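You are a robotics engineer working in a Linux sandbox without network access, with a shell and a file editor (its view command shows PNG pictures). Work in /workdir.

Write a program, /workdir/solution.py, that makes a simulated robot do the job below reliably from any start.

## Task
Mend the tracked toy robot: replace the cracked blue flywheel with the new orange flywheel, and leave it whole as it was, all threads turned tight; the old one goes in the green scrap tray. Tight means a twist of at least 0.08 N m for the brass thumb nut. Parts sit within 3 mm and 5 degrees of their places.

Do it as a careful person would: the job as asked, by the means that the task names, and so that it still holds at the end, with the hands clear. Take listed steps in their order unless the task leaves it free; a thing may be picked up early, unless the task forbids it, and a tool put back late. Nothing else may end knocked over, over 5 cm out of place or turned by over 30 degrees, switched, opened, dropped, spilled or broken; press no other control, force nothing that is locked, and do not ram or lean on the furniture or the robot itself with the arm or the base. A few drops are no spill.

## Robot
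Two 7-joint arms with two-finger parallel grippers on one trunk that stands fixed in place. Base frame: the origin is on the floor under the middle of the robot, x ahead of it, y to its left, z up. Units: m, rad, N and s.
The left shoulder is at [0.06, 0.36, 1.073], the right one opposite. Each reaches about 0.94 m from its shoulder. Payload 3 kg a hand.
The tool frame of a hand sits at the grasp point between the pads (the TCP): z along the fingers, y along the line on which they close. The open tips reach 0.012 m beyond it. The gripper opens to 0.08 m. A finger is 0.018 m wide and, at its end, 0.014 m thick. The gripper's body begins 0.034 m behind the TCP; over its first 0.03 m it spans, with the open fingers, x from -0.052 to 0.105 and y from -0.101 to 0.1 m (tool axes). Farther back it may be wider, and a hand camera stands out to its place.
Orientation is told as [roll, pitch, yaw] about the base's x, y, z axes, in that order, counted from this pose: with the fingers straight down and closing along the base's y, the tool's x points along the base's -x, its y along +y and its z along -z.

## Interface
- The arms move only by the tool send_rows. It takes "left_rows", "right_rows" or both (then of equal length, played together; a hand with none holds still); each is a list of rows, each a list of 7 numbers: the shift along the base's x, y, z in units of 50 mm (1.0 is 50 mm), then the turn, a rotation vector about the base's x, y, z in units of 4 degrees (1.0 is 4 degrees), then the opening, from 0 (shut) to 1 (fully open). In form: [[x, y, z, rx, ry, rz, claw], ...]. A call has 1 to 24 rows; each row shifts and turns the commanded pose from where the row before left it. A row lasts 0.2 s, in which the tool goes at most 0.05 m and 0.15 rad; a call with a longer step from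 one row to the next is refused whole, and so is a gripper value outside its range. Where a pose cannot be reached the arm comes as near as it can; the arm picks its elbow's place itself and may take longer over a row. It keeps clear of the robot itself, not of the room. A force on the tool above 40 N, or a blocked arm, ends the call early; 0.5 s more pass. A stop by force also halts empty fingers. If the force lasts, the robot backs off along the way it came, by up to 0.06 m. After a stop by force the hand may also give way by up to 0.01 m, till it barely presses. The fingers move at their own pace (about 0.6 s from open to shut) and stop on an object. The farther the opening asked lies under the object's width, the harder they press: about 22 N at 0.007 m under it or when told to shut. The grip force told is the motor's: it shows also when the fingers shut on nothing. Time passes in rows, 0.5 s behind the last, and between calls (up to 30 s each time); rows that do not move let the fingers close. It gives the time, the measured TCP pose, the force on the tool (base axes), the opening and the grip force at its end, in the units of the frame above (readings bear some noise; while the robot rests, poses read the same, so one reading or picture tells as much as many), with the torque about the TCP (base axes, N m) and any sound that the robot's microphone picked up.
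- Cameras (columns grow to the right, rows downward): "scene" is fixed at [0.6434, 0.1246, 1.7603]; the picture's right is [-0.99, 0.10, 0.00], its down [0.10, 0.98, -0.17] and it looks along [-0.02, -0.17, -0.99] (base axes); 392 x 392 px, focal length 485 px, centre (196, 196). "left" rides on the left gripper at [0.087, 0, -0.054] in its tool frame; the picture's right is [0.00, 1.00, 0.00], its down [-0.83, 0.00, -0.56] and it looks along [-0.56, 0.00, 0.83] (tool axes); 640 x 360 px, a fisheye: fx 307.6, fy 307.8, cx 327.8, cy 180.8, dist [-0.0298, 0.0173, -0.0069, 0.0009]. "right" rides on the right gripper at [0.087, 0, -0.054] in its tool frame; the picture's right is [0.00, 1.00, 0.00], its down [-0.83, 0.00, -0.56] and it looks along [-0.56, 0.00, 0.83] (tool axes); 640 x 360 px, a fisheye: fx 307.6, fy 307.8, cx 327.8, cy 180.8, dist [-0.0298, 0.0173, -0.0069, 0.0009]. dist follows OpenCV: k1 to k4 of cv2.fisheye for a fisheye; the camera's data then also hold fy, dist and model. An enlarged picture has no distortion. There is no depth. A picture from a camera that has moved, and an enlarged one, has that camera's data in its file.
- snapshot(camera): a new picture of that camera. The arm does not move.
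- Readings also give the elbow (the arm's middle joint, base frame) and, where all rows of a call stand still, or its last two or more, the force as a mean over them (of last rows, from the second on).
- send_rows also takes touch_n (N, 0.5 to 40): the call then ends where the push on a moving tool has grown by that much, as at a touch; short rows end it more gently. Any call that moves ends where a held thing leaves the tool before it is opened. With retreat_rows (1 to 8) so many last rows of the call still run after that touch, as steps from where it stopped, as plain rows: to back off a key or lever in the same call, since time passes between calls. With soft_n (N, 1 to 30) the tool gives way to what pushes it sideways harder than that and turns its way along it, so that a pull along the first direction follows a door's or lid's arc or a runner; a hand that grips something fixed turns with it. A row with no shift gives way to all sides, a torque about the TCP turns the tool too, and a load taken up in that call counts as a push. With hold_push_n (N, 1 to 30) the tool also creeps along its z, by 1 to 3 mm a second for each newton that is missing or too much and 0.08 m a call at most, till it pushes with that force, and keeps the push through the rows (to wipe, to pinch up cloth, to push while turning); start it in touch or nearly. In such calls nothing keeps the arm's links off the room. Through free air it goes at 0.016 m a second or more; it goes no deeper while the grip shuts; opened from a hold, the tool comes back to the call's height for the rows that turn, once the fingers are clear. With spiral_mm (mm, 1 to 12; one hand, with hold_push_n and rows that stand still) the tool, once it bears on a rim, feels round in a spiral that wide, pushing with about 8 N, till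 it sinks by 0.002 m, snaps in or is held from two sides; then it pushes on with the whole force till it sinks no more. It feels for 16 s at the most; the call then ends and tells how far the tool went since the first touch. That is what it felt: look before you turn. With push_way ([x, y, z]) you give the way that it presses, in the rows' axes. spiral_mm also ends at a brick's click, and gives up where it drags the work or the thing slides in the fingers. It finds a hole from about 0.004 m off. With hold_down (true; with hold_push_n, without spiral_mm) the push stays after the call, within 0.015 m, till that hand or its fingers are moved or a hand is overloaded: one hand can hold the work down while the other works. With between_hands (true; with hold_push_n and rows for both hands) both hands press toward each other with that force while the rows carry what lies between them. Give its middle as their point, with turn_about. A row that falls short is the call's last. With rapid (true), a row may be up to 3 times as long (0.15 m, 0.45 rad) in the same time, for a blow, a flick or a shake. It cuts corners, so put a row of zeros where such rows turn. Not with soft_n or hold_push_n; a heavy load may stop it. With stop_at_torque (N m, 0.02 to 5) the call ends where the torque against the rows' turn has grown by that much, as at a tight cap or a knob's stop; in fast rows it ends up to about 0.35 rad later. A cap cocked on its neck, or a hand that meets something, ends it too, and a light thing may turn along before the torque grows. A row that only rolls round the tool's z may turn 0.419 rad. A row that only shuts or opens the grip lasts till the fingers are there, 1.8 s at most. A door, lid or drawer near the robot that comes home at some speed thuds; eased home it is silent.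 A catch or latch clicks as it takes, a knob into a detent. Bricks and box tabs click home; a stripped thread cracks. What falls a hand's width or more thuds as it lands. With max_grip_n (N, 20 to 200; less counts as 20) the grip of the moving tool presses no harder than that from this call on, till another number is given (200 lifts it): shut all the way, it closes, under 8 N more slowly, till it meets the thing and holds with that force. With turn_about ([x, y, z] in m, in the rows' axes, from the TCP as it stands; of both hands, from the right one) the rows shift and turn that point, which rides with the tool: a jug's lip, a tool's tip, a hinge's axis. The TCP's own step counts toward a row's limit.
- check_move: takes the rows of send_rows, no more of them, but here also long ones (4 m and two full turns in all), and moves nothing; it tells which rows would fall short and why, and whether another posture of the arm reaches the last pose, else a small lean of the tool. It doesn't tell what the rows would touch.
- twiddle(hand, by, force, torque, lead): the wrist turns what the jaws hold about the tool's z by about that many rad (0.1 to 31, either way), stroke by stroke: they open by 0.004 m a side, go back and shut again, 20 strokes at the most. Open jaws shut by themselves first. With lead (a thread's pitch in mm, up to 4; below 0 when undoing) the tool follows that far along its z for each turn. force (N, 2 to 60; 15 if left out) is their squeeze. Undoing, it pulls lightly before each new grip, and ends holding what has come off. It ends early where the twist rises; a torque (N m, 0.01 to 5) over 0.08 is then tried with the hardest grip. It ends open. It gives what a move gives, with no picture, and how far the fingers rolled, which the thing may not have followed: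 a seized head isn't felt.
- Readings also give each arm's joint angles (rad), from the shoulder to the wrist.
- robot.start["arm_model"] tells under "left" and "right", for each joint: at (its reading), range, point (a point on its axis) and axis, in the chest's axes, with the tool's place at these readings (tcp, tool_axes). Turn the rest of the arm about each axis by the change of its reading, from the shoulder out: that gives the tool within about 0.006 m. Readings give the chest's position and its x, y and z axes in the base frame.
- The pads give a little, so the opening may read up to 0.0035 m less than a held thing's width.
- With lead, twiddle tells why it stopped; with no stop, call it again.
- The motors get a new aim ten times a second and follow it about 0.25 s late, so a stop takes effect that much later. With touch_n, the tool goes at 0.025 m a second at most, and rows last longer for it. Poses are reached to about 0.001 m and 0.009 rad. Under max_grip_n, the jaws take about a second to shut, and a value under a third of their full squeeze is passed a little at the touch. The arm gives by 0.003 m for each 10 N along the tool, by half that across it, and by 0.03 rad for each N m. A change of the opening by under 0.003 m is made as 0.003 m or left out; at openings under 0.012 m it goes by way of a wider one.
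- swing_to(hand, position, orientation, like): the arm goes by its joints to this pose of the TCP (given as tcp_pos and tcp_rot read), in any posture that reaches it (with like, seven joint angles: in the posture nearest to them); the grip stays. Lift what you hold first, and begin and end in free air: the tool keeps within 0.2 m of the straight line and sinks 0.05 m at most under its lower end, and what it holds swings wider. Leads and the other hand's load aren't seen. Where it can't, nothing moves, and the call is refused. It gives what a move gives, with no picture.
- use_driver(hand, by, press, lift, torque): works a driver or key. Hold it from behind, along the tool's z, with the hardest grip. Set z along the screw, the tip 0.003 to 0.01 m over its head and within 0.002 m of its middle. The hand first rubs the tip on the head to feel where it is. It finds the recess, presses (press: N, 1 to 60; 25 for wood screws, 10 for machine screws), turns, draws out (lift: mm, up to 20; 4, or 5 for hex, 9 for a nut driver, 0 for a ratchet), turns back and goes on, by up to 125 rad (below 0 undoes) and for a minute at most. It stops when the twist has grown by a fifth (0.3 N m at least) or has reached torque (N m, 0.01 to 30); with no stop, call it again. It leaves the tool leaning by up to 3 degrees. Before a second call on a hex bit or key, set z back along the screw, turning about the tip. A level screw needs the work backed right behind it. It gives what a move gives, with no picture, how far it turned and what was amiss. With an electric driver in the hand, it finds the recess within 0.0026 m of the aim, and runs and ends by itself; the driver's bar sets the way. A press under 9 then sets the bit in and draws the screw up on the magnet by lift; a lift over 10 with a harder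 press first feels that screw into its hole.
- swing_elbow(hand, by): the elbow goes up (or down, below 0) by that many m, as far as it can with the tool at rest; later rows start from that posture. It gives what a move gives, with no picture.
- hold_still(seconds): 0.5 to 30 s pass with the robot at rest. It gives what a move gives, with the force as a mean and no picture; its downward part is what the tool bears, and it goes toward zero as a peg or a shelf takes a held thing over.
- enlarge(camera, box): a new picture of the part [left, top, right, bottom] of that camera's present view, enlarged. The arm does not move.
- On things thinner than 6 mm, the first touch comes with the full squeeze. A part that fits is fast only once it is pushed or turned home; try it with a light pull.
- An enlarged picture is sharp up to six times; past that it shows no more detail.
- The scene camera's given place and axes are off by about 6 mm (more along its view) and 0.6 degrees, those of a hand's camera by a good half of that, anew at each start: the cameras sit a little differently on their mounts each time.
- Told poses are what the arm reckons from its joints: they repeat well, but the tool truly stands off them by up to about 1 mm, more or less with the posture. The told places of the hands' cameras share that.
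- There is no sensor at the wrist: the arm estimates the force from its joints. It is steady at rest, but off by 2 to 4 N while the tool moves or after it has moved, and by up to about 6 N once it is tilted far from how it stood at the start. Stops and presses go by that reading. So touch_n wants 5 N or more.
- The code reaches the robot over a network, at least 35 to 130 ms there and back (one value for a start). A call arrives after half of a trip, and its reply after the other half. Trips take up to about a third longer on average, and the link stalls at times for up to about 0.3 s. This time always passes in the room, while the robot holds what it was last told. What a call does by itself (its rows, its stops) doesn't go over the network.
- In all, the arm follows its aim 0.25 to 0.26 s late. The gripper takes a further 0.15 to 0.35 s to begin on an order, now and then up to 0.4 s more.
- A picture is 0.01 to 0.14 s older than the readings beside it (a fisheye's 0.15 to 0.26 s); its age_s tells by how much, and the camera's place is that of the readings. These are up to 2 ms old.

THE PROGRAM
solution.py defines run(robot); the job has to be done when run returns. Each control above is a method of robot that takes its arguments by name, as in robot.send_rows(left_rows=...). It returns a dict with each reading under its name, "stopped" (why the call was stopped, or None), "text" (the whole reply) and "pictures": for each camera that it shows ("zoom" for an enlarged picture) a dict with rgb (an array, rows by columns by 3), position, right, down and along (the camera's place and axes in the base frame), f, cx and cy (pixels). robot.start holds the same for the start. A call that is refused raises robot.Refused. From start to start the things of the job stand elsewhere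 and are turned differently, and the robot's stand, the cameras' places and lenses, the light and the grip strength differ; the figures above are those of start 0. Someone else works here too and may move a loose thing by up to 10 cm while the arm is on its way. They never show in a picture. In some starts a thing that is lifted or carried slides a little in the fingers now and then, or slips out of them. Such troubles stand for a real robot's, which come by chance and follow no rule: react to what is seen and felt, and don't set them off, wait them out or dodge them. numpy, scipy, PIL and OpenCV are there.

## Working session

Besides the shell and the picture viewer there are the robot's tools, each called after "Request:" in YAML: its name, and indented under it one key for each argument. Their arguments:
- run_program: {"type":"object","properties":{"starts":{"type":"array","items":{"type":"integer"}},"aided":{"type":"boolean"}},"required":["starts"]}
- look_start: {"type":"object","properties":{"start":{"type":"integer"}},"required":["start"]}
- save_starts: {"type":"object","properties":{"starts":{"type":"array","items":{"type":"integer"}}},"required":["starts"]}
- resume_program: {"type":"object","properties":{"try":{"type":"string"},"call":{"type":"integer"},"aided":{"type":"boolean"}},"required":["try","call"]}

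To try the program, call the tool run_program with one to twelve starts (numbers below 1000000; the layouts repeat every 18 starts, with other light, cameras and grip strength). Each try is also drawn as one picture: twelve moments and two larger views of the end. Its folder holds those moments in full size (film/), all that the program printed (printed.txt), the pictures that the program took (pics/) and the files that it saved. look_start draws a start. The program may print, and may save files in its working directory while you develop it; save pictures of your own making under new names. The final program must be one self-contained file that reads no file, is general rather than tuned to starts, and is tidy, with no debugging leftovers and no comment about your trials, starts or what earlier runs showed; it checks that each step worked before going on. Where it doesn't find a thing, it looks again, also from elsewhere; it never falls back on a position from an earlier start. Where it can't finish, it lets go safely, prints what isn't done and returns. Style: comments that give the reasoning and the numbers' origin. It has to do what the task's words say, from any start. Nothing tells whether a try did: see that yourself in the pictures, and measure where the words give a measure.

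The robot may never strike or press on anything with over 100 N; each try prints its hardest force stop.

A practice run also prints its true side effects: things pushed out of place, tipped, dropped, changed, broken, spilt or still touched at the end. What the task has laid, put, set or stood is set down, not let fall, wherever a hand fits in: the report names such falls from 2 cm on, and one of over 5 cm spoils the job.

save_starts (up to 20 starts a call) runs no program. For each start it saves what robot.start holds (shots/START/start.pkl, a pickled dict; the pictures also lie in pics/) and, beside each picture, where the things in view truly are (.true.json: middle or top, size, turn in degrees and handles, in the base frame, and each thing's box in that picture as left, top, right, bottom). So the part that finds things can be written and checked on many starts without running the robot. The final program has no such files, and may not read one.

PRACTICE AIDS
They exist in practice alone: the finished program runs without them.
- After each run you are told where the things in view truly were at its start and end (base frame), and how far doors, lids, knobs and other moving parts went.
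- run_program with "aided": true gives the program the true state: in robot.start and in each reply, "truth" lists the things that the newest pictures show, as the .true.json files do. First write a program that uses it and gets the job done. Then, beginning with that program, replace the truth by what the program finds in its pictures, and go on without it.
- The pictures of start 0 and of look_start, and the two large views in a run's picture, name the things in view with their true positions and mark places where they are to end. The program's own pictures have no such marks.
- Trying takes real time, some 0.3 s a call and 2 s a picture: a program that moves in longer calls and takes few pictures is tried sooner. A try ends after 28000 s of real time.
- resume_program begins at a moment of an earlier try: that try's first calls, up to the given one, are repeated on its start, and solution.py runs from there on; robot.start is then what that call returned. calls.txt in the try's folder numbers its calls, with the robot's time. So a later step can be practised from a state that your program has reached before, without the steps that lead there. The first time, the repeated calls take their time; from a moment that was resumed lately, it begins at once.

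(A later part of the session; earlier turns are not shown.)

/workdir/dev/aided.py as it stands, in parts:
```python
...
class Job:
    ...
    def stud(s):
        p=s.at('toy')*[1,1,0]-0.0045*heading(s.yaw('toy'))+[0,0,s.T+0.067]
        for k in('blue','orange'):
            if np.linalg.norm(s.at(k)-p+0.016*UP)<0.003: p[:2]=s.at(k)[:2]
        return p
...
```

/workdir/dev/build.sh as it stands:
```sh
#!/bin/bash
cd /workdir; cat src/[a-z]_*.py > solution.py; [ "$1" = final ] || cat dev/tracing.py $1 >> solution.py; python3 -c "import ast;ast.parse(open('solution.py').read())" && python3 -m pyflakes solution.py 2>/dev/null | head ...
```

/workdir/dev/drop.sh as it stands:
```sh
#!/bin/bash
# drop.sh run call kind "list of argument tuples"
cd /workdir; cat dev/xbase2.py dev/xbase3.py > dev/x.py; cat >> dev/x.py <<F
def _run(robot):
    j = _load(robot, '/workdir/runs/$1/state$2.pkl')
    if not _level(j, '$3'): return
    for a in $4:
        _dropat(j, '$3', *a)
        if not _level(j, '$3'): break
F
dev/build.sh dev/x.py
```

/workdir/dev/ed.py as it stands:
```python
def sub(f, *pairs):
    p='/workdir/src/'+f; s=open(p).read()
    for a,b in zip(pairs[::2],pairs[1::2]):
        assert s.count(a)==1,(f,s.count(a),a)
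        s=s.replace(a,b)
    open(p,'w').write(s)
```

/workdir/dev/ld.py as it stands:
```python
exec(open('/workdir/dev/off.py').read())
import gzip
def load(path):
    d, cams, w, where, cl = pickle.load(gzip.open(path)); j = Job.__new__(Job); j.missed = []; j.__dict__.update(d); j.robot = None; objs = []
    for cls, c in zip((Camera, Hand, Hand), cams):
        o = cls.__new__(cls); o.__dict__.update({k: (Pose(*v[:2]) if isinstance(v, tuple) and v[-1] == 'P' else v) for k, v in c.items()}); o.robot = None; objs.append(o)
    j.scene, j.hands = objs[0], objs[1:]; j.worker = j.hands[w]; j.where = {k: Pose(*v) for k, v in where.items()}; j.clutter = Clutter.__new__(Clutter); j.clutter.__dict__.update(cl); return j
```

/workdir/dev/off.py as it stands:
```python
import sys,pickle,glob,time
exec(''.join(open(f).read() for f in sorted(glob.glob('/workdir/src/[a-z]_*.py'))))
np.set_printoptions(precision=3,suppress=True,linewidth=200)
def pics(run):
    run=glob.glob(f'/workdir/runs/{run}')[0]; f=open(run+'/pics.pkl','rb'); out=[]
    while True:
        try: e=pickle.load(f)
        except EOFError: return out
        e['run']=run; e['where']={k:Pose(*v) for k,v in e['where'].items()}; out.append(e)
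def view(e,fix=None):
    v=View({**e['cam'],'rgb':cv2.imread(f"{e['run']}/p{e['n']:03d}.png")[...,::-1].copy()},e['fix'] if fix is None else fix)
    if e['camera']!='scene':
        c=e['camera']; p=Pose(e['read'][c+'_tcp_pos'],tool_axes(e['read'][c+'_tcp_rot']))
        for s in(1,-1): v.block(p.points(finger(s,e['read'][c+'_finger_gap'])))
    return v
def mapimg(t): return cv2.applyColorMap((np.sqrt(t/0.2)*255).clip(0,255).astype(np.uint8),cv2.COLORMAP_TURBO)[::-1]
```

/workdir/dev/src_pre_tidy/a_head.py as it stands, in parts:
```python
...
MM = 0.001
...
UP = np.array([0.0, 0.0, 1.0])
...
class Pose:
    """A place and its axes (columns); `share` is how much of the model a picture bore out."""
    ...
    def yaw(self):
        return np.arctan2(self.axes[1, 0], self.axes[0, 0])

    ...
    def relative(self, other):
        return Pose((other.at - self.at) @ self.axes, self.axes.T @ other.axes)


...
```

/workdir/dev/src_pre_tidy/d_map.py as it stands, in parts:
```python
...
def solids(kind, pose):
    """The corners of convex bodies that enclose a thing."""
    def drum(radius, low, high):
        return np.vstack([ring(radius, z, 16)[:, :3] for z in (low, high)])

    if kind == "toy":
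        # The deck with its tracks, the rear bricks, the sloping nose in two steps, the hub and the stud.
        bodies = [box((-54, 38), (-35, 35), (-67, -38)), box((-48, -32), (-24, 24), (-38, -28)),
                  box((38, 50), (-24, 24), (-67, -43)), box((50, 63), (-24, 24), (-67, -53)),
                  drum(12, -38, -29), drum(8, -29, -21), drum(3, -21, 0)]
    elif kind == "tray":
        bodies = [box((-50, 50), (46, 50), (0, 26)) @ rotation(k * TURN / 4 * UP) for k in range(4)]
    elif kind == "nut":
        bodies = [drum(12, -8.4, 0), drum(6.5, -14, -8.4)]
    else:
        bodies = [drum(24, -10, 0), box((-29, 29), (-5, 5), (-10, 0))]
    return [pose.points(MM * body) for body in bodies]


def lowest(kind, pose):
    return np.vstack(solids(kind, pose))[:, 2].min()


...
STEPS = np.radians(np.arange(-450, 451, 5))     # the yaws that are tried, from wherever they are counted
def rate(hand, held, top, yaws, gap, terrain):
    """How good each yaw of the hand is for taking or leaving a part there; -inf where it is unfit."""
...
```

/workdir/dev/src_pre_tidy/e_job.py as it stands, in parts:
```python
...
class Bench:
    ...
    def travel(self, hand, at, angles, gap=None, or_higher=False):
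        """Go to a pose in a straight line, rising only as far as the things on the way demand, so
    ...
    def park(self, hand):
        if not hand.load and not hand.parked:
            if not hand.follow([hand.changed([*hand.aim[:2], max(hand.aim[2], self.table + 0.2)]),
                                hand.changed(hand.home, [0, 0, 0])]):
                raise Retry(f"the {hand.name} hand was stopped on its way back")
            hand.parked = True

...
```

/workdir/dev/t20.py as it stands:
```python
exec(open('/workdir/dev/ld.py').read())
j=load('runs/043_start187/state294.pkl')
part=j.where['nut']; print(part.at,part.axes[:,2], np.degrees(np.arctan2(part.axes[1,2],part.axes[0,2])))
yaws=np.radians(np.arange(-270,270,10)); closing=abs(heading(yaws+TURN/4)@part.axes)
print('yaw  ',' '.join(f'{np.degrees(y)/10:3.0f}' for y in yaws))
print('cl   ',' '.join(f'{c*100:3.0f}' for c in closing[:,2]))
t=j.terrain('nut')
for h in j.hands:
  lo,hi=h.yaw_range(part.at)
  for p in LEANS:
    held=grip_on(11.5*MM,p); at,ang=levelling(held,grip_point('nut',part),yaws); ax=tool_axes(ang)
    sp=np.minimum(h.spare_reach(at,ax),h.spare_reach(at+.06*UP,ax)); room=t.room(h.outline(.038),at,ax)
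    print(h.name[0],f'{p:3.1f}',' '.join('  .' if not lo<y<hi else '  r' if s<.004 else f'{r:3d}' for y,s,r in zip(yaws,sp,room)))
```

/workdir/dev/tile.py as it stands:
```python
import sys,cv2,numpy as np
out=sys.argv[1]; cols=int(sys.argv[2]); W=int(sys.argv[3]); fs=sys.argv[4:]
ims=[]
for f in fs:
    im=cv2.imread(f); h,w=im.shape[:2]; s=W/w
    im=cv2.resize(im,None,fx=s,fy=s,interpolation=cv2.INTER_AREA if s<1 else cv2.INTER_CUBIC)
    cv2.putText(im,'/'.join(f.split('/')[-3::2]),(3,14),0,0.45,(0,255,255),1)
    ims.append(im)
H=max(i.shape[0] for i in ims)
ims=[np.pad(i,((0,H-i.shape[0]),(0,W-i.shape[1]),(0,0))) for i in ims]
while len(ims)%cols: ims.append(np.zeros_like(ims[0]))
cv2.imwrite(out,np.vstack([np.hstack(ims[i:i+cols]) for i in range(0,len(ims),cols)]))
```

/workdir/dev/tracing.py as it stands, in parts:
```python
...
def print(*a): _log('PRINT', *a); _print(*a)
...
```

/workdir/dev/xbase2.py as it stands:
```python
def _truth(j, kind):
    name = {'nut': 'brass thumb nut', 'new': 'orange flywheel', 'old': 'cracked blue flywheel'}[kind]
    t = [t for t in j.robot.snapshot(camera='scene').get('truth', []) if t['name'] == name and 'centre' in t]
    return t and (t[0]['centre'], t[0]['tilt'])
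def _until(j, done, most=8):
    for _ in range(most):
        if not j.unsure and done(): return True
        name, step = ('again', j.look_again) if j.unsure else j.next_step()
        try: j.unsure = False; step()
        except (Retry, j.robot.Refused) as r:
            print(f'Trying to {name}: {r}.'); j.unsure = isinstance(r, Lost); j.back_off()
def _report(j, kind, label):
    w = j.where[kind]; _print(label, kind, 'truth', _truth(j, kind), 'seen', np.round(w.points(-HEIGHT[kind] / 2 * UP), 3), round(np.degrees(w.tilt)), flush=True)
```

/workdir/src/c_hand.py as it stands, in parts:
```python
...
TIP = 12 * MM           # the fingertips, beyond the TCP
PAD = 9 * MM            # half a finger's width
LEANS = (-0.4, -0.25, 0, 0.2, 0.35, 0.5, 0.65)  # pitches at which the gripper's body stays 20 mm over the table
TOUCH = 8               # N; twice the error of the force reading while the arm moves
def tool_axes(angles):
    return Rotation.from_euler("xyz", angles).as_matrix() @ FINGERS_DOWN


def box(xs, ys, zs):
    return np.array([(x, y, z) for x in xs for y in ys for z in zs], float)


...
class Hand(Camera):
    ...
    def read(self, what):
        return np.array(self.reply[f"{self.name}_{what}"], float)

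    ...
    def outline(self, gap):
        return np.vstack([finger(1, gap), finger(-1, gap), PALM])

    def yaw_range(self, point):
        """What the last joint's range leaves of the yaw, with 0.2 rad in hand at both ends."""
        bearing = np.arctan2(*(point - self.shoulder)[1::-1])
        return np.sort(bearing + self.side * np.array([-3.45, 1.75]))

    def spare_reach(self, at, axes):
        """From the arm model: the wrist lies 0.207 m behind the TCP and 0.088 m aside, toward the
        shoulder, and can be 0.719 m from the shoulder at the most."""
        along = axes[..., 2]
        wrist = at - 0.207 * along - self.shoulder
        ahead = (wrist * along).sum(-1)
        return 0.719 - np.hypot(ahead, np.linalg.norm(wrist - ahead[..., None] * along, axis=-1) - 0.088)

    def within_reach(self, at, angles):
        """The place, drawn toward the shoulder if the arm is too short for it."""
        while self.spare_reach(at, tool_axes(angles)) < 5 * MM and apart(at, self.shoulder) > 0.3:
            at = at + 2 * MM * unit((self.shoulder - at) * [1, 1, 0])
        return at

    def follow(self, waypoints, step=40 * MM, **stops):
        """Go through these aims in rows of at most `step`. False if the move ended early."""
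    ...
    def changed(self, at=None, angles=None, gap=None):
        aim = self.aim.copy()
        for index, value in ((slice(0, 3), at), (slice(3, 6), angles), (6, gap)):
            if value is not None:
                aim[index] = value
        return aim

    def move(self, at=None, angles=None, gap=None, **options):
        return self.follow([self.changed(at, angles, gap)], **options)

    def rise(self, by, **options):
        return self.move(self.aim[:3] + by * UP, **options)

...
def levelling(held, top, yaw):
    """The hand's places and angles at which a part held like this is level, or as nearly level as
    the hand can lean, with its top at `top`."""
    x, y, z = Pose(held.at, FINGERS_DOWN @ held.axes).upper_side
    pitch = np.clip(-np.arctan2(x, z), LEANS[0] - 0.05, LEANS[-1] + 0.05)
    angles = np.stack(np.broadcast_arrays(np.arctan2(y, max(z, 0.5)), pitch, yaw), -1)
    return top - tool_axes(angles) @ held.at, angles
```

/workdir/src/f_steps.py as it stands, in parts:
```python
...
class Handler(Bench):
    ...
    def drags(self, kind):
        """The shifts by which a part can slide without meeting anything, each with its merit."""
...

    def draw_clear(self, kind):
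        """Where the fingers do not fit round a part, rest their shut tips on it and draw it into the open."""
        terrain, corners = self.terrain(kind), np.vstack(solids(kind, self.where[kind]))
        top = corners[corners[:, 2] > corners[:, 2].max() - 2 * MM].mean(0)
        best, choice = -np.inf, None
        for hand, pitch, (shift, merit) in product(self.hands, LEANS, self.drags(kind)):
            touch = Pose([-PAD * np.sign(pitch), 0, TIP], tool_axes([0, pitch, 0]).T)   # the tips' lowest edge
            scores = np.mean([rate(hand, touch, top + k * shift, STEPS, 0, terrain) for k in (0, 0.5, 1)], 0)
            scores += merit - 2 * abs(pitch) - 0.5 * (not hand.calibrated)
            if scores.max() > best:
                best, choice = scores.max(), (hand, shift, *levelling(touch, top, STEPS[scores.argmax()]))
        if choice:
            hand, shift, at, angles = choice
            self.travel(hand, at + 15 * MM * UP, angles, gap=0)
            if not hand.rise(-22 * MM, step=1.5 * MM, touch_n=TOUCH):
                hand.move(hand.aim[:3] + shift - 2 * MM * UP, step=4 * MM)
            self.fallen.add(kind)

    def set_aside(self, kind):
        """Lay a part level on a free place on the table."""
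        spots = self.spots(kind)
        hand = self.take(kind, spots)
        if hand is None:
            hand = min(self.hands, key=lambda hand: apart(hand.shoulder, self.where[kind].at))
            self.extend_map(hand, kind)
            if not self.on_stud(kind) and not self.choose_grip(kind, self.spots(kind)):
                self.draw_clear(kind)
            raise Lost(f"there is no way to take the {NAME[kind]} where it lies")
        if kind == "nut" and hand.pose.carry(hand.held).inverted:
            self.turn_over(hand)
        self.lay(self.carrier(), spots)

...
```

```bash
cd /workdir; cat > dev/tr.sh <<'E'
#!/bin/bash
grep -v "find \|fit_flat\|^ *[0-9.]* *->\|camera\|           fit\| wheel <\|stroke\|FIRM\|choose_place\|back_off\|find_all\|release" /workdir/runs/$1/trace.txt | sed -E 's/\[(Place\([^)]*\) ?)+\]//g' | cut -c1-${2:-190}
E
chmod +x dev/tr.sh; dev/tr.sh 048_start184 | sed -n 8,60p
```

```text
 294.7   PRINT The thumb nut has slipped out of the fingers.
 297.5 DROP (-30, 5)
 303.2     fit pic7 nut <[0.7321, 0.0536, 0.8878] yaw -36.8 tilt 2.2 s 0.28> off [-6.3, 8.6, -0.5]
 303.2     TUMBLED pic7 nut <[0.7426, 0.0327, 0.8763] yaw -127.1 tilt 163.0 s 0.00> 0.7s
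 303.2     fit pic8 nut <[0.7528, 0.0595, 0.7833] yaw -6.5 tilt 2.4 s 0.40> off [-9.2, -5.0, -51.2]
 303.2     TUMBLED pic8 nut <[0.7593, 0.0597, 0.8234] yaw -16.4 tilt 87.9 s 0.54> 1.0s
 303.2     fit pic9 nut <[0.938, 0.0531, 0.8256] yaw 2.1 tilt 2.2 s 0.35> off [5.0, -6.9, -8.9]
 303.2     TUMBLED pic9 nut <[0.937, 0.067, 0.8604] yaw -114.7 tilt 160.6 s 0.00> 1.0s
 303.2     fit pic10 nut <[0.9524, -0.1688, 0.8277] yaw 5.0 tilt 2.4 s 0.45> off [1.4, -3.8, -6.8]
 303.2     TUMBLED pic10 nut <[0.9534, -0.1674, 0.8213] yaw -118.0 tilt 163.7 s 0.00> 0.7s
 303.2     fit pic11 nut <[0.9529, -0.0792, 0.824] yaw 0.3 tilt 1.6 s 0.39> off [0.4, -2.7, -10.5]
 303.2     TUMBLED pic11 nut <[0.9534, -0.0743, 0.8269] yaw -120.0 tilt 162.6 s 0.00> 0.7s
 303.2     fit pic12 nut <[0.7216, 0.0221, 0.8684] yaw 3.9 tilt 0.6 s 0.13> off [1.2, 1.1, -1.0]
 303.2     TUMBLED pic12 nut <[0.7273, 0.0264, 0.854] yaw -112.3 tilt 159.7 s 0.00> 0.7s
 317.1     fit pic14 nut <[0.7498, 0.0627, 0.7976] yaw -5.4 tilt 1.5 s 0.26> off [-16.7, -1.8, -36.9]
 317.1     TUMBLED pic14 nut <[0.7515, 0.059, 0.8001] yaw -17.0 tilt 91.0 s 0.48> 2.0s
 317.1     fit pic15 nut <[0.7233, 0.0416, 0.7737] yaw 6.7 tilt 0.5 s 0.23> off [-29.7, -7.9, -60.8]
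 317.1     TUMBLED pic15 nut <[0.769, 0.0576, 0.8522] yaw -0.9 tilt 72.8 s 0.29> 2.0s
 317.1     fit pic16 nut <[0.6763, 0.0147, 0.7969] yaw -6.7 tilt 0.7 s 0.11> off [-19.7, -15.3, -37.6]
 317.1     TUMBLED pic16 nut <[0.6622, 0.0158, 0.7836] yaw -123.8 tilt 163.6 s 0.00> 1.7s
 317.1     fit pic17 nut <[0.7285, 0.0149, 0.8487] yaw 0.7 tilt 0.6 s 0.13> off [7.0, 5.9, 14.2]
 317.1     TUMBLED pic17 nut <[0.7318, 0.0162, 0.8583] yaw -112.0 tilt 161.4 s 0.00> 1.7s
 330.9     fit pic19 nut <[0.7522, 0.0725, 0.845] yaw 7.1 tilt 2.2 s 0.26> off [-0.8, 0.5, 10.5]
 330.9     TUMBLED pic19 nut <[0.7585, 0.0563, 0.8059] yaw -16.6 tilt 91.1 s 0.56> 2.0s
 337.1 STATE 40
 337.1 set_aside nut
 337.1   take nut 
 337.1     look_closely nut
 342.3       fit pic22 nut <[0.7566, 0.0667, 0.8161] yaw -16.4 tilt 90.3 s 0.26> off [-2.7, 9.8, 4.8]
 342.3       TUMBLED pic22 nut <[0.7579, 0.0819, 0.7952] yaw -118.8 tilt 166.2 s 0.00> 2.3s
 348.7       fit pic23 nut <[0.7593, 0.059, 0.8084] yaw -15.6 tilt 89.0 s 0.31> off [-0.0, 2.1, -2.9]
 348.7       TUMBLED pic23 nut <[0.7827, 0.0624, 0.7745] yaw 112.5 tilt 145.4 s 0.27> 2.2s
 355.1       fit pic24 nut <[0.757, 0.0589, 0.8113] yaw -15.2 tilt 90.0 s 0.88> off [-2.4, 2.0, 0.0]
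 355.1       TUMBLED pic24 nut <[0.757, 0.0589, 0.8113] yaw -15.3 tilt 90.1 s 0.88> 2.6s
 355.1     choose_grip nut  -> None
 355.1   extend_map left nut
 374.3   choose_grip nut  -> None
 374.3   draw_clear nut
 374.3 PRINT    - there is no way to take the thumb nut where it lies.
 379.5     fit pic32 nut <[0.7582, 0.0586, 0.8152] yaw -15.2 tilt 90.1 s 0.65> off [1.2, -0.3, 3.9]
 379.5     TUMBLED pic32 nut <[0.7578, 0.0587, 0.8141] yaw -16.0 tilt 87.6 s 0.58> 0.7s
 379.5 set_aside nut
 379.5   take nut 
 379.5     look_closely nut
 385.8       fit pic35 nut <[0.7556, 0.0676, 0.815] yaw -15.5 tilt 90.4 s 0.17> off [-2.0, 9.3, 3.6]
 385.8       TUMBLED pic35 nut <[0.7639, 0.0537, 0.8217] yaw -119.5 tilt 164.1 s 0.00> 1.9s
 391.9       fit pic36 nut <[0.7568, 0.0588, 0.8118] yaw -15.3 tilt 90.0 s 0.78> off [-0.8, 0.5, 0.3]
 391.9       TUMBLED pic36 nut <[0.7568, 0.0588, 0.8118] yaw -15.3 tilt 90.0 s 0.78> 2.2s
 391.9     choose_grip nut  -> None
 391.9   extend_map left nut
 411.6   choose_grip nut  -> None
 411.6   draw_clear nut
 411.6 PRINT    - there is no way to take the thumb nut where it lies.
```

```bash
cd /workdir/runs/048_start184; ls state*; python3 /workdir/dev/tile.py /workdir/dev/o.png 4 380 p024.png p032.png p019.png map.png
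```

```text
state1.pkl
state121.pkl
state40.pkl
```

View /workdir/dev/o.png

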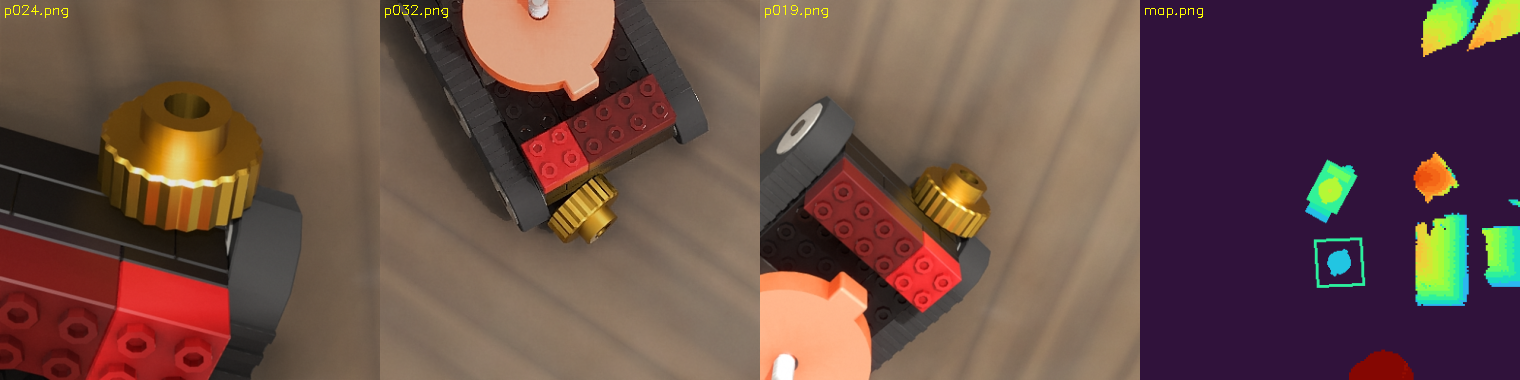

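```bash
cd /workdir; python3 - <<'E'
exec(open('dev/ed.py').read())
s=open('src/f_steps.py').read()
a=s.index('    def draw_clear('); b=s.index('    def set_aside(')
s=s[:a]+'''    def touches(self, top, terrain):
        """Each way to rest the shut fingertips on a point, with a score for each yaw. Their edge
        is enough where their middle cannot get, and a leaning hand has only its lowest edge."""
        for hand, pitch, y in product(self.hands, LEANS, (0, -11 * MM, 11 * MM)):
            for x in [-PAD * np.sign(pitch)] if pitch else (0, -8 * MM, 8 * MM):
                touch = Pose([x, y, TIP], tool_axes([0, pitch, 0]).T)
                cost = abs(pitch) + 50 * np.hypot(x, y) + 0.5 * (not hand.calibrated)
                yield hand, touch, rate(hand, touch, top, STEPS, 0, terrain) - cost

    def draw_clear(self, kind):
        """Where the fingers do not fit round a part, rest their shut tips on it and draw it into the open."""
        terrain, corners = self.terrain(kind), np.vstack(solids(kind, self.where[kind]))
        top = corners[corners[:, 2] > corners[:, 2].max() - 2 * MM].mean(0)
        touches = sorted(self.touches(top, terrain), key=lambda way: way[2].max())[-12:]
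        best, choice = -np.inf, None
        for (hand, touch, scores), (shift, merit) in product(touches, self.drags(kind)):
            scores = merit + scores + sum(rate(hand, touch, top + k * shift, STEPS, 0, terrain) for k in (0.5, 1)) / 4
            if scores.max() > best:
                best, choice = scores.max(), (hand, shift, *levelling(touch, top, STEPS[scores.argmax()]))
        if choice:
            hand, shift, at, angles = choice
            self.travel(hand, at + 15 * MM * UP, angles, gap=0)
            if not hand.rise(-22 * MM, step=1.5 * MM, touch_n=TOUCH):
                hand.move(hand.aim[:3] + shift - 2 * MM * UP, step=4 * MM)
            self.fallen.add(kind)

'''+s[b:]
open('src/f_steps.py','w').write(s)
sub('d_map.py','''        # The deck with its tracks, the rear bricks, the sloping nose in two steps, the hub and the stud.
        bodies = [box((-54, 38), (-35, 35), (-67, -38)), box((-48, -32), (-24, 24), (-38, -28)),
                  box((38, 50), (-24, 24), (-67, -43)), box((50, 63), (-24, 24), (-67, -53)),
''','''        # The tracks, the deck, the rear bricks, the sloping nose in two steps, the hub and the stud.
        bodies = [box((-54, 38), (-35, -24), (-67, -43)), box((-54, 38), (24, 35), (-67, -43)),
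                  box((-48, 38), (-24, 24), (-67, -38)), box((-48, -32), (-24, 24), (-38, -28)),
                  box((38, 50), (-24, 24), (-67, -43)), box((50, 63), (-24, 24), (-67, -53)),
''')
E
cat > dev/t25.py <<'E'
exec(open('/workdir/dev/ld.py').read())
j=load(sys.argv[1]); kind='nut'
print(j.where['toy'].relative(j.where[kind]).at, j.where[kind].tilt)
j.travel=lambda h,at,ang,**k: (print(h.name,at,ang), setattr(h,'aim',np.r_[at,ang,0]))
for h in j.hands:
    h.rise=lambda *a,**k: False
    h.move=lambda at,h=h,**k: print('shift (toy)',(at-h.aim[:3])@j.where['toy'].axes)
print([( (s@j.where['toy'].axes/MM).round()[:2].tolist(),round(float(m),1)) for s,m in j.drags(kind)])
t=time.time(); j.draw_clear(kind); print(time.time()-t)
E
python3 dev/t25.py runs/048_start184/state121.pkl
```

```text
[-0.051  0.015 -0.055] 1.5581327184106486
[([-9.0, 16.0], 3.3), ([-14.0, 26.0], 3.3), ([-21.0, 40.0], 3.9), ([-14.0, 11.0], 3.3), ([-23.0, 19.0], 3.9), ([-35.0, 28.0], 4.2), ([-17.0, 5.0], 3.6), ([-29.0, 9.0], 3.9), ([-43.0, 13.0], 4.5), ([-18.0, -2.0], 3.6), ([-30.0, -3.0], 4.2), ([-45.0, -5.0], 4.5), ([-16.0, -9.0], 3.6), ([-26.0, -14.0], 4.2), ([-40.0, -21.0], 4.5), ([-11.0, -14.0], 0.6), ([-19.0, -23.0], 3.6), ([-28.0, -35.0], 3.9), ([-5.0, -17.0], 0.3), ([-9.0, -29.0], 0.3), ([-13.0, -43.0], 3.3)]
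left [0.754 0.076 0.85 ] [ 0.    -0.    -2.182]
shift (toy) [-0.045 -0.005 -0.002]
1.207040786743164
```

```bash
cd /workdir; dev/drop.sh 043_start184 165 nut "[((-30,5),),((20,22),),((-22,22),),((45,5),),((0,36),),((0,14),),((-7,3),'toy',103),((5,6),'toy',103)]"
```

```text
2073 solution.py
```

Request:
resume_program:
  try: "043_start184"
  call: 165
  aided: true

```text
start 184: the program ran to its end; ended at 547 s after 154 calls; force stops 0; side effects: none; picture: runs/049_start184/film.png
truly, at the start (base frame, m): tracked toy robot middle [0.717, 0.019, 0.833], turned -132.0 degrees; orange flywheel middle [0.799, 0.185, 0.805], turned -160.0 degrees; brass thumb nut middle [0.72, 0.022, 0.863], turned -132.0 degrees; cracked blue flywheel middle [0.72, 0.022, 0.851], turned -132.0 degrees; green scrap tray top [0.74, -0.13, 0.804], turned -87.0 degrees; green scrap tray middle [0.74, -0.13, 0.813], turned -87.0 degrees
truly, at the end (base frame, m): tracked toy robot middle [0.717, 0.017, 0.833], turned -118.0 degrees; orange flywheel middle [0.72, 0.021, 0.851], turned -128.0 degrees; brass thumb nut middle [0.892, -0.044, 0.809], turned 154.0 degrees; cracked blue flywheel middle [0.74, -0.13, 0.809], turned -118.0 degrees; green scrap tray top [0.74, -0.13, 0.804], turned -87.0 degrees
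truly, parts that move: red score dial turns from 0 (shut) to 200 (open) degrees: 0 at the start, 0 to 0 on the way, 0 at the end; blue score dial turns from 0 (shut) to 200 (open) degrees: 0 at the start, 0 to 0 on the way, 0 at the end
   ok ([-111.0, -65.0, -59.0], 0)
The thumb nut has slipped out of the fingers.
DROP nut (-30, 5) None true ([-83.0, 57.0, -57.0], 40) seen [-82.0, 58.0, -57.0] 39
   ok ([-116.0, 0.0, -59.0], 0)
The thumb nut has slipped out of the fingers.
DROP nut (20, 22) None true ([-24.0, 182.0, -57.0], 40) seen [-24.0, 182.0, -57.0] 35
   - there is no way to take the thumb nut where it lies.
   - there is no way to take the thumb nut where it lies.
   - there is no way to take the thumb nut where it lies.
   - there is no way to take the thumb nut where it lies.
   FAILED ([-24.0, 182.0, -57.0], 40)
```

```bash
cd /workdir; dev/tr.sh 049_start184 | tail -12; cd runs/049_start184; ls state*; python3 /workdir/dev/tile.py /workdir/dev/o.png 4 380 $(ls p0*.png | tail -6 | head -3) map.png; cd /workdir; python3 dev/t25.py runs/049_start184/state154.pkl; sed -i "s#load('runs/043_start187/state294.pkl')#load(sys.argv[1])#" dev/t20.py; python3 dev/t20.py runs/049_start184/state154.pkl | cut -c1-230 | grep -v "^. [-0-9.]*[ .r]*$"
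```

```text
 504.9     look_closely nut
 515.0       not in view
 518.6       fit pic61 nut <[0.8893, -0.0411, 0.8148] yaw -1.4 tilt 39.7 s 0.91> off [-0.4, -0.2, 0.5]
 518.6     choose_grip nut  -> None
 518.6   extend_map right nut
 536.1   choose_grip nut  -> None
 536.1   draw_clear nut
 536.1 PRINT    - there is no way to take the thumb nut where it lies.
 544.5     fit pic69 nut <[0.8897, -0.0402, 0.8179] yaw -1.6 tilt 40.2 s 0.80> off [0.4, 1.0, 3.1]
 544.5     TUMBLED pic69 nut <[0.8897, -0.0401, 0.8181] yaw -1.6 tilt 40.3 s 0.82> 0.9s
 544.5 STATE 154
 544.5 END pictures 71 real 267
state1.pkl
state154.pkl
state25.pkl
state46.pkl
state71.pkl
[-0.026  0.178 -0.052] 0.7020891693995753
[([-14.0, 11.0], 0.3), ([-23.0, 19.0], 0.3), ([-35.0, 28.0], 0.3), ([-17.0, 5.0], 0.6), ([-29.0, 9.0], 0.6), ([-43.0, 13.0], 0.3), ([-18.0, -2.0], 0.6), ([-30.0, -3.0], 0.6), ([-45.0, -5.0], 0.3), ([-16.0, -9.0], 0.9), ([-26.0, -14.0], 0.9), ([-40.0, -21.0], 0.6), ([-11.0, -14.0], 1.2), ([-19.0, -23.0], 1.5), ([-28.0, -35.0], 1.2), ([-5.0, -17.0], 1.2), ([-9.0, -29.0], 1.5), ([-13.0, -43.0], 1.5), ([2.0, -18.0], 1.2), ([3.0, -30.0], 1.5), ([5.0, -45.0], 1.5), ([9.0, -16.0], 0.9), ([14.0, -26.0], 1.2), ([21.0, -40.0], 1.5), ([14.0, -11.0], 0.9), ([23.0, -19.0], 1.2), ([35.0, -28.0], 1.5), ([17.0, -5.0], 0.6), ([29.0, -9.0], 0.9), ([43.0, -13.0], 1.2), ([18.0, 2.0], 0.3), ([30.0, 3.0], 0.6), ([45.0, 5.0], 0.9)]
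right [ 0.894 -0.048  0.851] [0.    0.65  3.142]
shift (toy) [ 0.005 -0.045 -0.002]
0.8255038261413574
[ 0.89  -0.041  0.814] [-0.381  0.521  0.763] 126.18166947180347
yaw   -27 -26 -25 -24 -23 -22 -21 -20 -19 -18 -17 -16 -15 -14 -13 -12 -11 -10  -9  -8  -7  -6  -5  -4  -3  -2  -1   0   1   2   3   4   5   6   7   8   9  10  11  12  13  14  15  16  17  18  19  20  21  22  23  24  25  26
cl     38  28  18   7   4  15  26  36  45  52  58  62  64  64  63  59  54  47  38  28  18   7   4  15  26  36  45  52  58  62  64  64  63  59  54  47  38  28  18   7   4  15  26  36  45  52  58  62  64  64  63  59  54  47
r 0.7   .   .   .   .   .   .   .   .   .   .   .   .   .   .   .   .   .   .   .   .   r   r   r   r   r   r   r   r   r   r   r   r   r   r   r   r   r   r   r   r   r   r   r   r   r   0   0   0   0   .   .   .   .   .
```

View /workdir/dev/o.png

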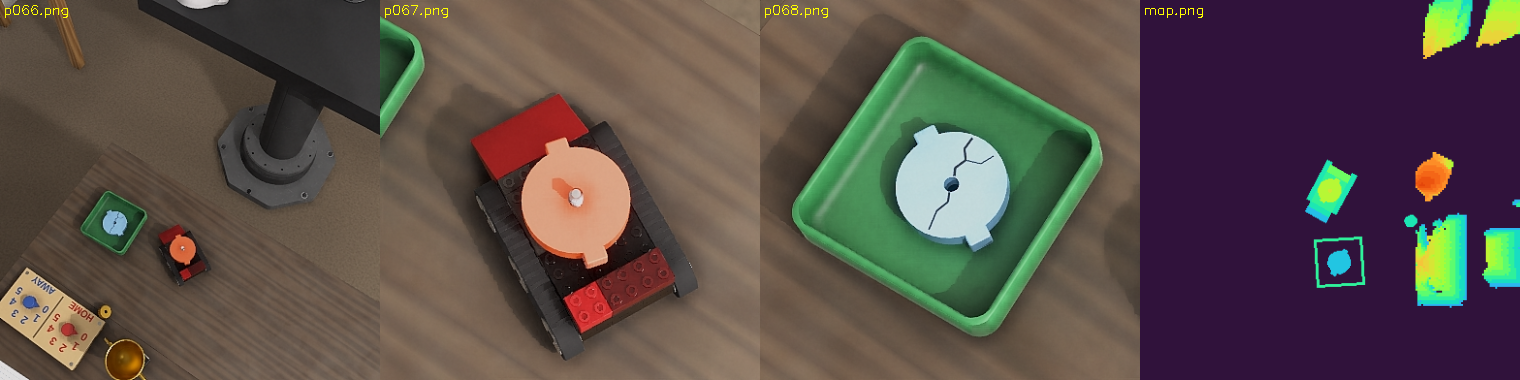

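```bash
cd /workdir; cat > dev/t26.py <<'E'
exec(open('/workdir/dev/ld.py').read())
j=load('runs/049_start184/state154.pkl'); kind='nut'
for at in (j.where[kind].at,[0.8893, -0.0411, 0.8148]):
    j.where[kind]=Pose(at,j.where[kind].axes)
    terrain, corners = j.terrain(kind), np.vstack(solids(kind, j.where[kind]))
    top = corners[corners[:, 2] > corners[:, 2].max() - 2 * MM].mean(0); print(top,j.table,lowest(kind,j.where[kind]))
    for h,t,s in j.touches(top,terrain):
        a,ang=levelling(t,top,STEPS); ax=tool_axes(ang); lo,hi=h.yaw_range(top); sp=np.where((STEPS>lo)&(STEPS<hi),h.spare_reach(a,ax),-1)
        if sp.max()>0.004:
            i=sp.argmax(); pts=a[i]+h.outline(0)@ax[i].T; d=terrain.top(pts,3*MM)-pts[:,2]
            print(h.name,t.at,ang[i],round(sp.max(),3),s.max(),h.outline(0)[d.argmax()],d.max().round(4))
E
python3 dev/t26.py
```

```text
[ 0.895 -0.048  0.821] 0.7994999999999999 0.7994999999999999
right [-0.009  0.     0.012] [0.    0.65  3.491] 0.012 -1.0659779630583879 [-0.004  0.091 -0.034] 0.0243
right [-0.009 -0.011  0.012] [0.    0.65  3.316] 0.013 -inf [ 0.012  0.072 -0.034] 0.0146
right [-0.009  0.011  0.012] [0.    0.65  3.665] 0.013 -inf [-0.02   0.082 -0.034] 0.034
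[ 0.894 -0.048  0.822] 0.7994999999999999 0.7999875454166373
right [-0.009  0.     0.012] [0.    0.65  3.491] 0.013 -inf [-0.004  0.072 -0.034] 0.0238
right [-0.009 -0.011  0.012] [0.    0.65  3.316] 0.013 -inf [ 0.012  0.072 -0.034] 0.0141
right [-0.009  0.011  0.012] [0.    0.65  3.665] 0.014 -inf [-0.02   0.082 -0.034] 0.0335
```

```bash
cd /workdir; dev/drop.sh 043_start184 165 nut "[((-22,22),),((45,5),),((0,14),),((0,36),),((-30,5),),((-7,3),'toy',103),((5,6),'toy',103)]"
```

```text
2073 solution.py
```

Request:
resume_program:
  try: "043_start184"
  call: 165
  aided: true

```text
start 184: the program ran to its end; ended at 300 s after 17 calls; force stops 0; side effects: flywheel nut on the floor; picture: runs/050_start184/film.png
truly, at the start (base frame, m): tracked toy robot middle [0.717, 0.019, 0.833], turned -132.0 degrees; orange flywheel middle [0.799, 0.185, 0.805], turned -160.0 degrees; brass thumb nut middle [0.72, 0.022, 0.863], turned -132.0 degrees; cracked blue flywheel middle [0.72, 0.022, 0.851], turned -132.0 degrees; green scrap tray top [0.74, -0.13, 0.804], turned -87.0 degrees; green scrap tray middle [0.74, -0.13, 0.813], turned -87.0 degrees
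truly, at the end (base frame, m): tracked toy robot middle [0.718, 0.017, 0.833], turned -118.0 degrees; orange flywheel middle [0.72, 0.021, 0.851], turned -121.0 degrees; brass thumb nut middle [1.967, -0.476, 0.007], turned -95.0 degrees; cracked blue flywheel middle [0.74, -0.13, 0.809], turned -118.0 degrees; green scrap tray top [0.74, -0.13, 0.804], turned -87.0 degrees; green scrap tray middle [0.74, -0.13, 0.813], turned -87.0 degrees; trophy cup middle [0.935, 0.05, 0.853], turned -100.0 degrees; red score dial middle [0.953, -0.077, 0.817], turned to 0.0 degrees (shut 0.0, open 200.0); blue score dial middle [0.953, -0.169, 0.817], turned to 0.0 degrees (shut 0.0, open 200.0); index card middle [1.1, -0.12, 0.8], turned -87.0 degrees; blue armour brick middle [0.941, 0.375, 0.842], turned 10.0 degrees; white flipper toy robot rear wheels middle [0.944, 0.375, 0.811], turned to -0.0 degrees (shut 0.0, open 360.0); white flipper toy robot middle [0.981, 0.382, 0.819], turned 10.0 degrees
truly, parts that move: red score dial turns from 0 (shut) to 200 (open) degrees: 0 at the start, 0 to 0 on the way, 0 at the end; blue score dial turns from 0 (shut) to 200 (open) degrees: 0 at the start, 0 to 0 on the way, 0 at the end; white flipper toy robot rear wheels turns from 0 (shut) to 360 (open) degrees: -0 at the start, -0 to -0 on the way, -0 at the end
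   ok ([-111.0, -65.0, -59.0], 0)
The thumb nut has slipped out of the fingers.
DROP nut (-22, 22) None true ([-161.0, 1333.0, -859.0], 0) Traceback (most recent call last):
  File "solution.py", line 2028, in run
    try: _run(_Rb(robot))
         ~~~~^^^^^^^^^^^^
  File "solution.py", line 2072, in _run
    _dropat(j, 'nut', *a)
    ~~~~~~~^^^^^^^^^^^^^^
  File "solution.py", line 2054, in _dropat
    if _tr(j, kind) and _tr(j, kind)[0][2] < -200: raise SystemError('floor or hidden')
                                                   ^^^^^^^^^^^^^^^^^^^^^^^^^^^^^^^^^^^^
SystemError: floor or hidden
```

```bash
cd /workdir; for f in runs/0*/trace.txt; do grep -H "held thing left" $f | sed -E 's/runs.//; s/.trace.txt: *([0-9.]+) +STOP (left|right) stopped in row ([0-9]+).* goal (\[[^]]*\]) at (\[[^]]*\]).*/ t=\1 row \3 goal \4 at \5/' | cut -c1-170; done
```

```text
024_start3 t=260.6 row 5 goal [ 0.7194 -0.023   0.8905  0.     -0.      0.3414  0.    ] at [ 0.7192 -0.0237  0.8775]
024_start7 t=245.6 row 9 goal [ 0.6642  0.0898  0.8274 -0.0044  0.006  -0.515   0.    ] at [0.6996 0.0625 0.8636]
024_start7 t=409.7 row 11 goal [ 0.7704  0.0385  1.0413  0.      0.     -3.0408  0.    ] at [0.754  0.0069 1.0419]
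024_start7 t=508.8 row 4 goal [ 0.7705  0.0404  1.0413  0.      0.     -3.0384  0.    ] at [0.7614 0.0198 0.9185]
034_start35 t=187.2 row 16 goal [ 0.7942  0.15    0.8277  0.0028  0.005  -1.6502  0.    ] at [0.7937 0.1496 0.8278]
034_start38 t=166.4 row 4 goal [ 0.5397  0.0936  0.8939  0.     -0.     -1.4562  0.    ] at [0.5392 0.0933 0.8928]
036_start7058 t=267.2 row 6 goal [ 0.5362  0.0951  0.9038 -0.0049  0.0073 -1.4855  0.    ] at [0.588  0.1792 0.8624]
036_start9060 t=249.0 row 11 goal [ 0.5971  0.1429  0.9047  0.0004 -0.0021 -0.9532  0.    ] at [0.5976 0.1168 0.8925]
041_start2053 t=487.8 row 7 goal [0.65   0.04   1.0406 0.     0.     0.     0.    ] at [0.724  0.0489 0.898 ]
043_start181 t=218.7 row 9 goal [ 0.6121  0.0195  0.9271  0.0026  0.0049 -1.3266  0.    ] at [0.6686 0.1355 0.8661]
043_start187 t=321.7 row 16 goal [ 0.7559  0.0162  0.9043  0.0133 -0.0016 -0.4784  0.    ] at [0.7569 0.0165 0.9037]
043_start188 t=276.3 row 13 goal [ 0.7038  0.0515  0.9036  0.0097  0.01   -1.5075  0.    ] at [0.7015 0.0833 0.8913]
043_start188 t=305.5 row 5 goal [ 0.7497  0.166   0.829  -0.0155 -0.2481 -1.1817  0.    ] at [0.6796 0.1198 0.8513]
046_start187 t=475.0 row 6 goal [ 0.7561  0.0161  0.9058  0.0018 -0.0033 -0.5977  0.    ] at [0.6783 0.0037 0.8561]
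046_start187 t=502.5 row 4 goal [ 0.7553  0.0161  0.9043  0.0307  0.0003 -0.6684  0.    ] at [0.6804 0.0048 0.8538]
```

```bash
cd /workdir; dev/drop.sh 043_start184 165 nut "[((0,14),),((-40,8),),((0,50),'toy',40),((10,20),'tray',50),((33,30),'tray',50),((2,2),'toy',103),((45,5),),((0,36),'toy',60),((-7,3),'toy',103)]"
```

```text
2073 solution.py
```

Request:
resume_program:
  try: "043_start184"
  call: 165
  aided: true

```text
start 184: the program ran to its end; ended at 318 s after 30 calls; force stops 0; side effects: none; picture: runs/051_start184/film.png
truly, at the start (base frame, m): tracked toy robot middle [0.717, 0.019, 0.833], turned -132.0 degrees; orange flywheel middle [0.799, 0.185, 0.805], turned -160.0 degrees; brass thumb nut middle [0.72, 0.022, 0.863], turned -132.0 degrees; cracked blue flywheel middle [0.72, 0.022, 0.851], turned -132.0 degrees; green scrap tray top [0.74, -0.13, 0.804], turned -87.0 degrees; green scrap tray middle [0.74, -0.13, 0.813], turned -87.0 degrees
truly, at the end (base frame, m): tracked toy robot middle [0.718, 0.017, 0.833], turned -118.0 degrees; orange flywheel middle [0.719, 0.021, 0.851], turned -121.0 degrees; brass thumb nut middle [0.803, -0.003, 0.807], turned 78.0 degrees; cracked blue flywheel middle [0.74, -0.13, 0.809], turned -118.0 degrees; green scrap tray top [0.74, -0.13, 0.804], turned -87.0 degrees; green scrap tray middle [0.74, -0.13, 0.813], turned -87.0 degrees; trophy cup middle [0.935, 0.05, 0.853], turned -100.0 degrees; red score dial middle [0.953, -0.077, 0.817], turned to 0.0 degrees (shut 0.0, open 200.0); blue score dial middle [0.953, -0.169, 0.817], turned to 0.0 degrees (shut 0.0, open 200.0); index card middle [1.1, -0.12, 0.8], turned -87.0 degrees
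truly, parts that move: red score dial turns from 0 (shut) to 200 (open) degrees: 0 at the start, 0 to 0 on the way, 0 at the end; blue score dial turns from 0 (shut) to 200 (open) degrees: 0 at the start, 0 to 0 on the way, 0 at the end
   ok ([-111.0, -65.0, -59.0], 0)
The thumb nut has slipped out of the fingers.
DROP nut (0, 14) None true ([-19.0, 84.0, -59.0], 0) seen [-18.0, 85.0, -60.0] 1
   ok ([-18.0, 84.0, -59.0], 0)
^^^^^^^^^
  File "solution.py", line 2048, in _dropat
    spots = j.spots(kind); h = j.take(kind, spots)
                               ~~~~~~^^^^^^^^^^^^^
  File "solution.py", line 1938, in g
    try: r = f(self, *a, **k)
             ~^^^^^^^^^^^^^^^
  File "solution.py", line 1396, in take
    self.close_on(kind, grip)
    ~~~~~~~~~~~~~^^^^^^^^^^^^
  File "solution.py", line 1938, in g
    try: r = f(self, *a, **k)
             ~^^^^^^^^^^^^^^^
  File "solution.py", line 1365, in close_on
    self.travel(hand, at + HOVER * UP, angles, gap=grip.width + 14 * MM)
    ~~~~~~~~~~~^^^^^^^^^^^^^^^^^^^^^^^^^^^^^^^^^^^^^^^^^^^^^^^^^^^^^^^^^
  File "solution.py", line 1009, in travel
    self.park(other)
    ~~~~~~~~~^^^^^^^
  File "solution.py", line 1032, in park
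    raise Retry(f"the {hand.name} hand was stopped on its way back")
<run_path>.Retry: the right hand was stopped on its way back
```

```bash
cd /workdir; dev/tr.sh 051_start184 330 | sed -n 8,24p; tail -8 runs/051_start184/calls.txt | cut -c1-250
```

```text
 295.3   PRINT The thumb nut has slipped out of the fingers.
 298.1 DROP (0, 14)
 304.0     fit pic7 nut <[0.7391, 0.0219, 0.8881] yaw -30.9 tilt 0.8 s 0.17> off [7.1, 7.8, -1.7]
 304.0     TUMBLED pic7 nut <[0.7312, 0.0287, 0.8741] yaw -113.1 tilt 156.7 s 0.00> 0.6s
 304.0     fit pic8 nut <[0.8038, -0.0025, 0.8174] yaw -4.8 tilt 0.7 s 0.68> off [-1.7, -2.5, -17.1]
 304.0     TUMBLED pic8 nut <[0.8038, -0.0026, 0.8169] yaw -4.7 tilt 1.2 s 0.67> 0.8s
 304.0 STATE 25
 304.0 STATE 26
 304.0 take nut 
 304.0   look_closely nut
 315.6     fit pic11 nut <[0.8035, -0.0034, 0.8139] yaw -4.5 tilt 0.1 s 0.91> off [0.1, -0.2, 0.3]
 315.6   choose_grip nut  -> Grip(left lean -0.25 yaw 0.27 w 0.024)
 315.6   close_on nut Grip(left lean -0.25 yaw 0.27 w 0.024)
 317.6     STOP right None goal [ 0.3999 -0.4201  1.103   0.      0.      0.      0.08  ] at [ 0.7782 -0.0146  0.9889] F [2.  0.2 0.1] gap 0.0801
 317.6 PRINT ^^^^^^^^^
  File "solution.py", line 2048, in _dropat
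    spots = j.spots(kind); h = j.take(kind, spots)
188 305.9 s enlarge
189 307.0 s enlarge
190 307.2 s enlarge
191 307.4 s snapshot
192 313.3 s send_rows
193 315.6 s send_rows
194 315.7 s enlarge
195 317.6 s send_rows
```

```bash
cd /workdir; python3 - <<'E'
exec(open('dev/ed.py').read())
sub('e_job.py','''            if not hand.follow([hand.changed([*hand.aim[:2], max(hand.aim[2], self.table + 0.2)]),
                                hand.changed(hand.home, [0, 0, 0])]):
''','''            above = hand.within_reach(np.array([*hand.aim[:2], max(hand.aim[2], self.table + 0.2)]), hand.aim[3:6])
            if not hand.follow([hand.changed(above), hand.changed(hand.home, [0, 0, 0])]):
''')
E
dev/drop.sh 043_start184 165 nut "[((-40,8),),((0,50),'toy',40),((10,20),'tray',50),((33,30),'tray',50),((2,2),'toy',103),((0,14),),((45,5),),((0,36),'toy',60),((-7,3),'toy',103)]"
```

```text
2073 solution.py
```

Request:
resume_program:
  try: "043_start184"
  call: 165
  aided: true

```text
start 184: the program ran to its end; ended at 532 s after 121 calls; force stops 0; side effects: none; picture: runs/052_start184/film.png
truly, at the start (base frame, m): tracked toy robot middle [0.717, 0.019, 0.833], turned -132.0 degrees; orange flywheel middle [0.799, 0.185, 0.805], turned -160.0 degrees; brass thumb nut middle [0.72, 0.022, 0.863], turned -132.0 degrees; cracked blue flywheel middle [0.72, 0.022, 0.851], turned -132.0 degrees; green scrap tray top [0.74, -0.13, 0.804], turned -87.0 degrees; green scrap tray middle [0.74, -0.13, 0.813], turned -87.0 degrees
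truly, at the end (base frame, m): tracked toy robot middle [0.718, 0.017, 0.833], turned -118.0 degrees; orange flywheel middle [0.719, 0.021, 0.851], turned -123.0 degrees; brass thumb nut middle [0.76, 0.076, 0.807], turned -126.0 degrees; cracked blue flywheel middle [0.74, -0.13, 0.809], turned -118.0 degrees; green scrap tray top [0.74, -0.13, 0.804], turned -87.0 degrees
truly, parts that move: red score dial turns from 0 (shut) to 200 (open) degrees: 0 at the start, 0 to 0 on the way, 0 at the end; blue score dial turns from 0 (shut) to 200 (open) degrees: 0 at the start, 0 to 0 on the way, 0 at the end; white flipper toy robot rear wheels turns from 0 (shut) to 360 (open) degrees: -0 at the start, -0 to -0 on the way, -0 at the end; grey scoop of the white robot turns from 0 (shut) to 70 (open) degrees: -0 at the start, -0 to -0 on the way, -0 at the end; white flipper toy robot front wheels turns from 0 (shut) to 360 (open) degrees: -0 at the start, -0 to -0 on the way, -0 at the end
   ok ([-111.0, -65.0, -59.0], 0)
The thumb nut has slipped out of the fingers.
DROP nut (-40, 8) None true ([-64.0, 10.0, -59.0], 180) seen [-63.0, 11.0, -59.0] 177
   - there is no way to take the thumb nut where it lies.
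   - there is no way to take the thumb nut where it lies.
   - there is no way to take the thumb nut where it lies.
   - there is no way to take the thumb nut where it lies.
   FAILED ([-67.0, 9.0, -59.0], 180)
```

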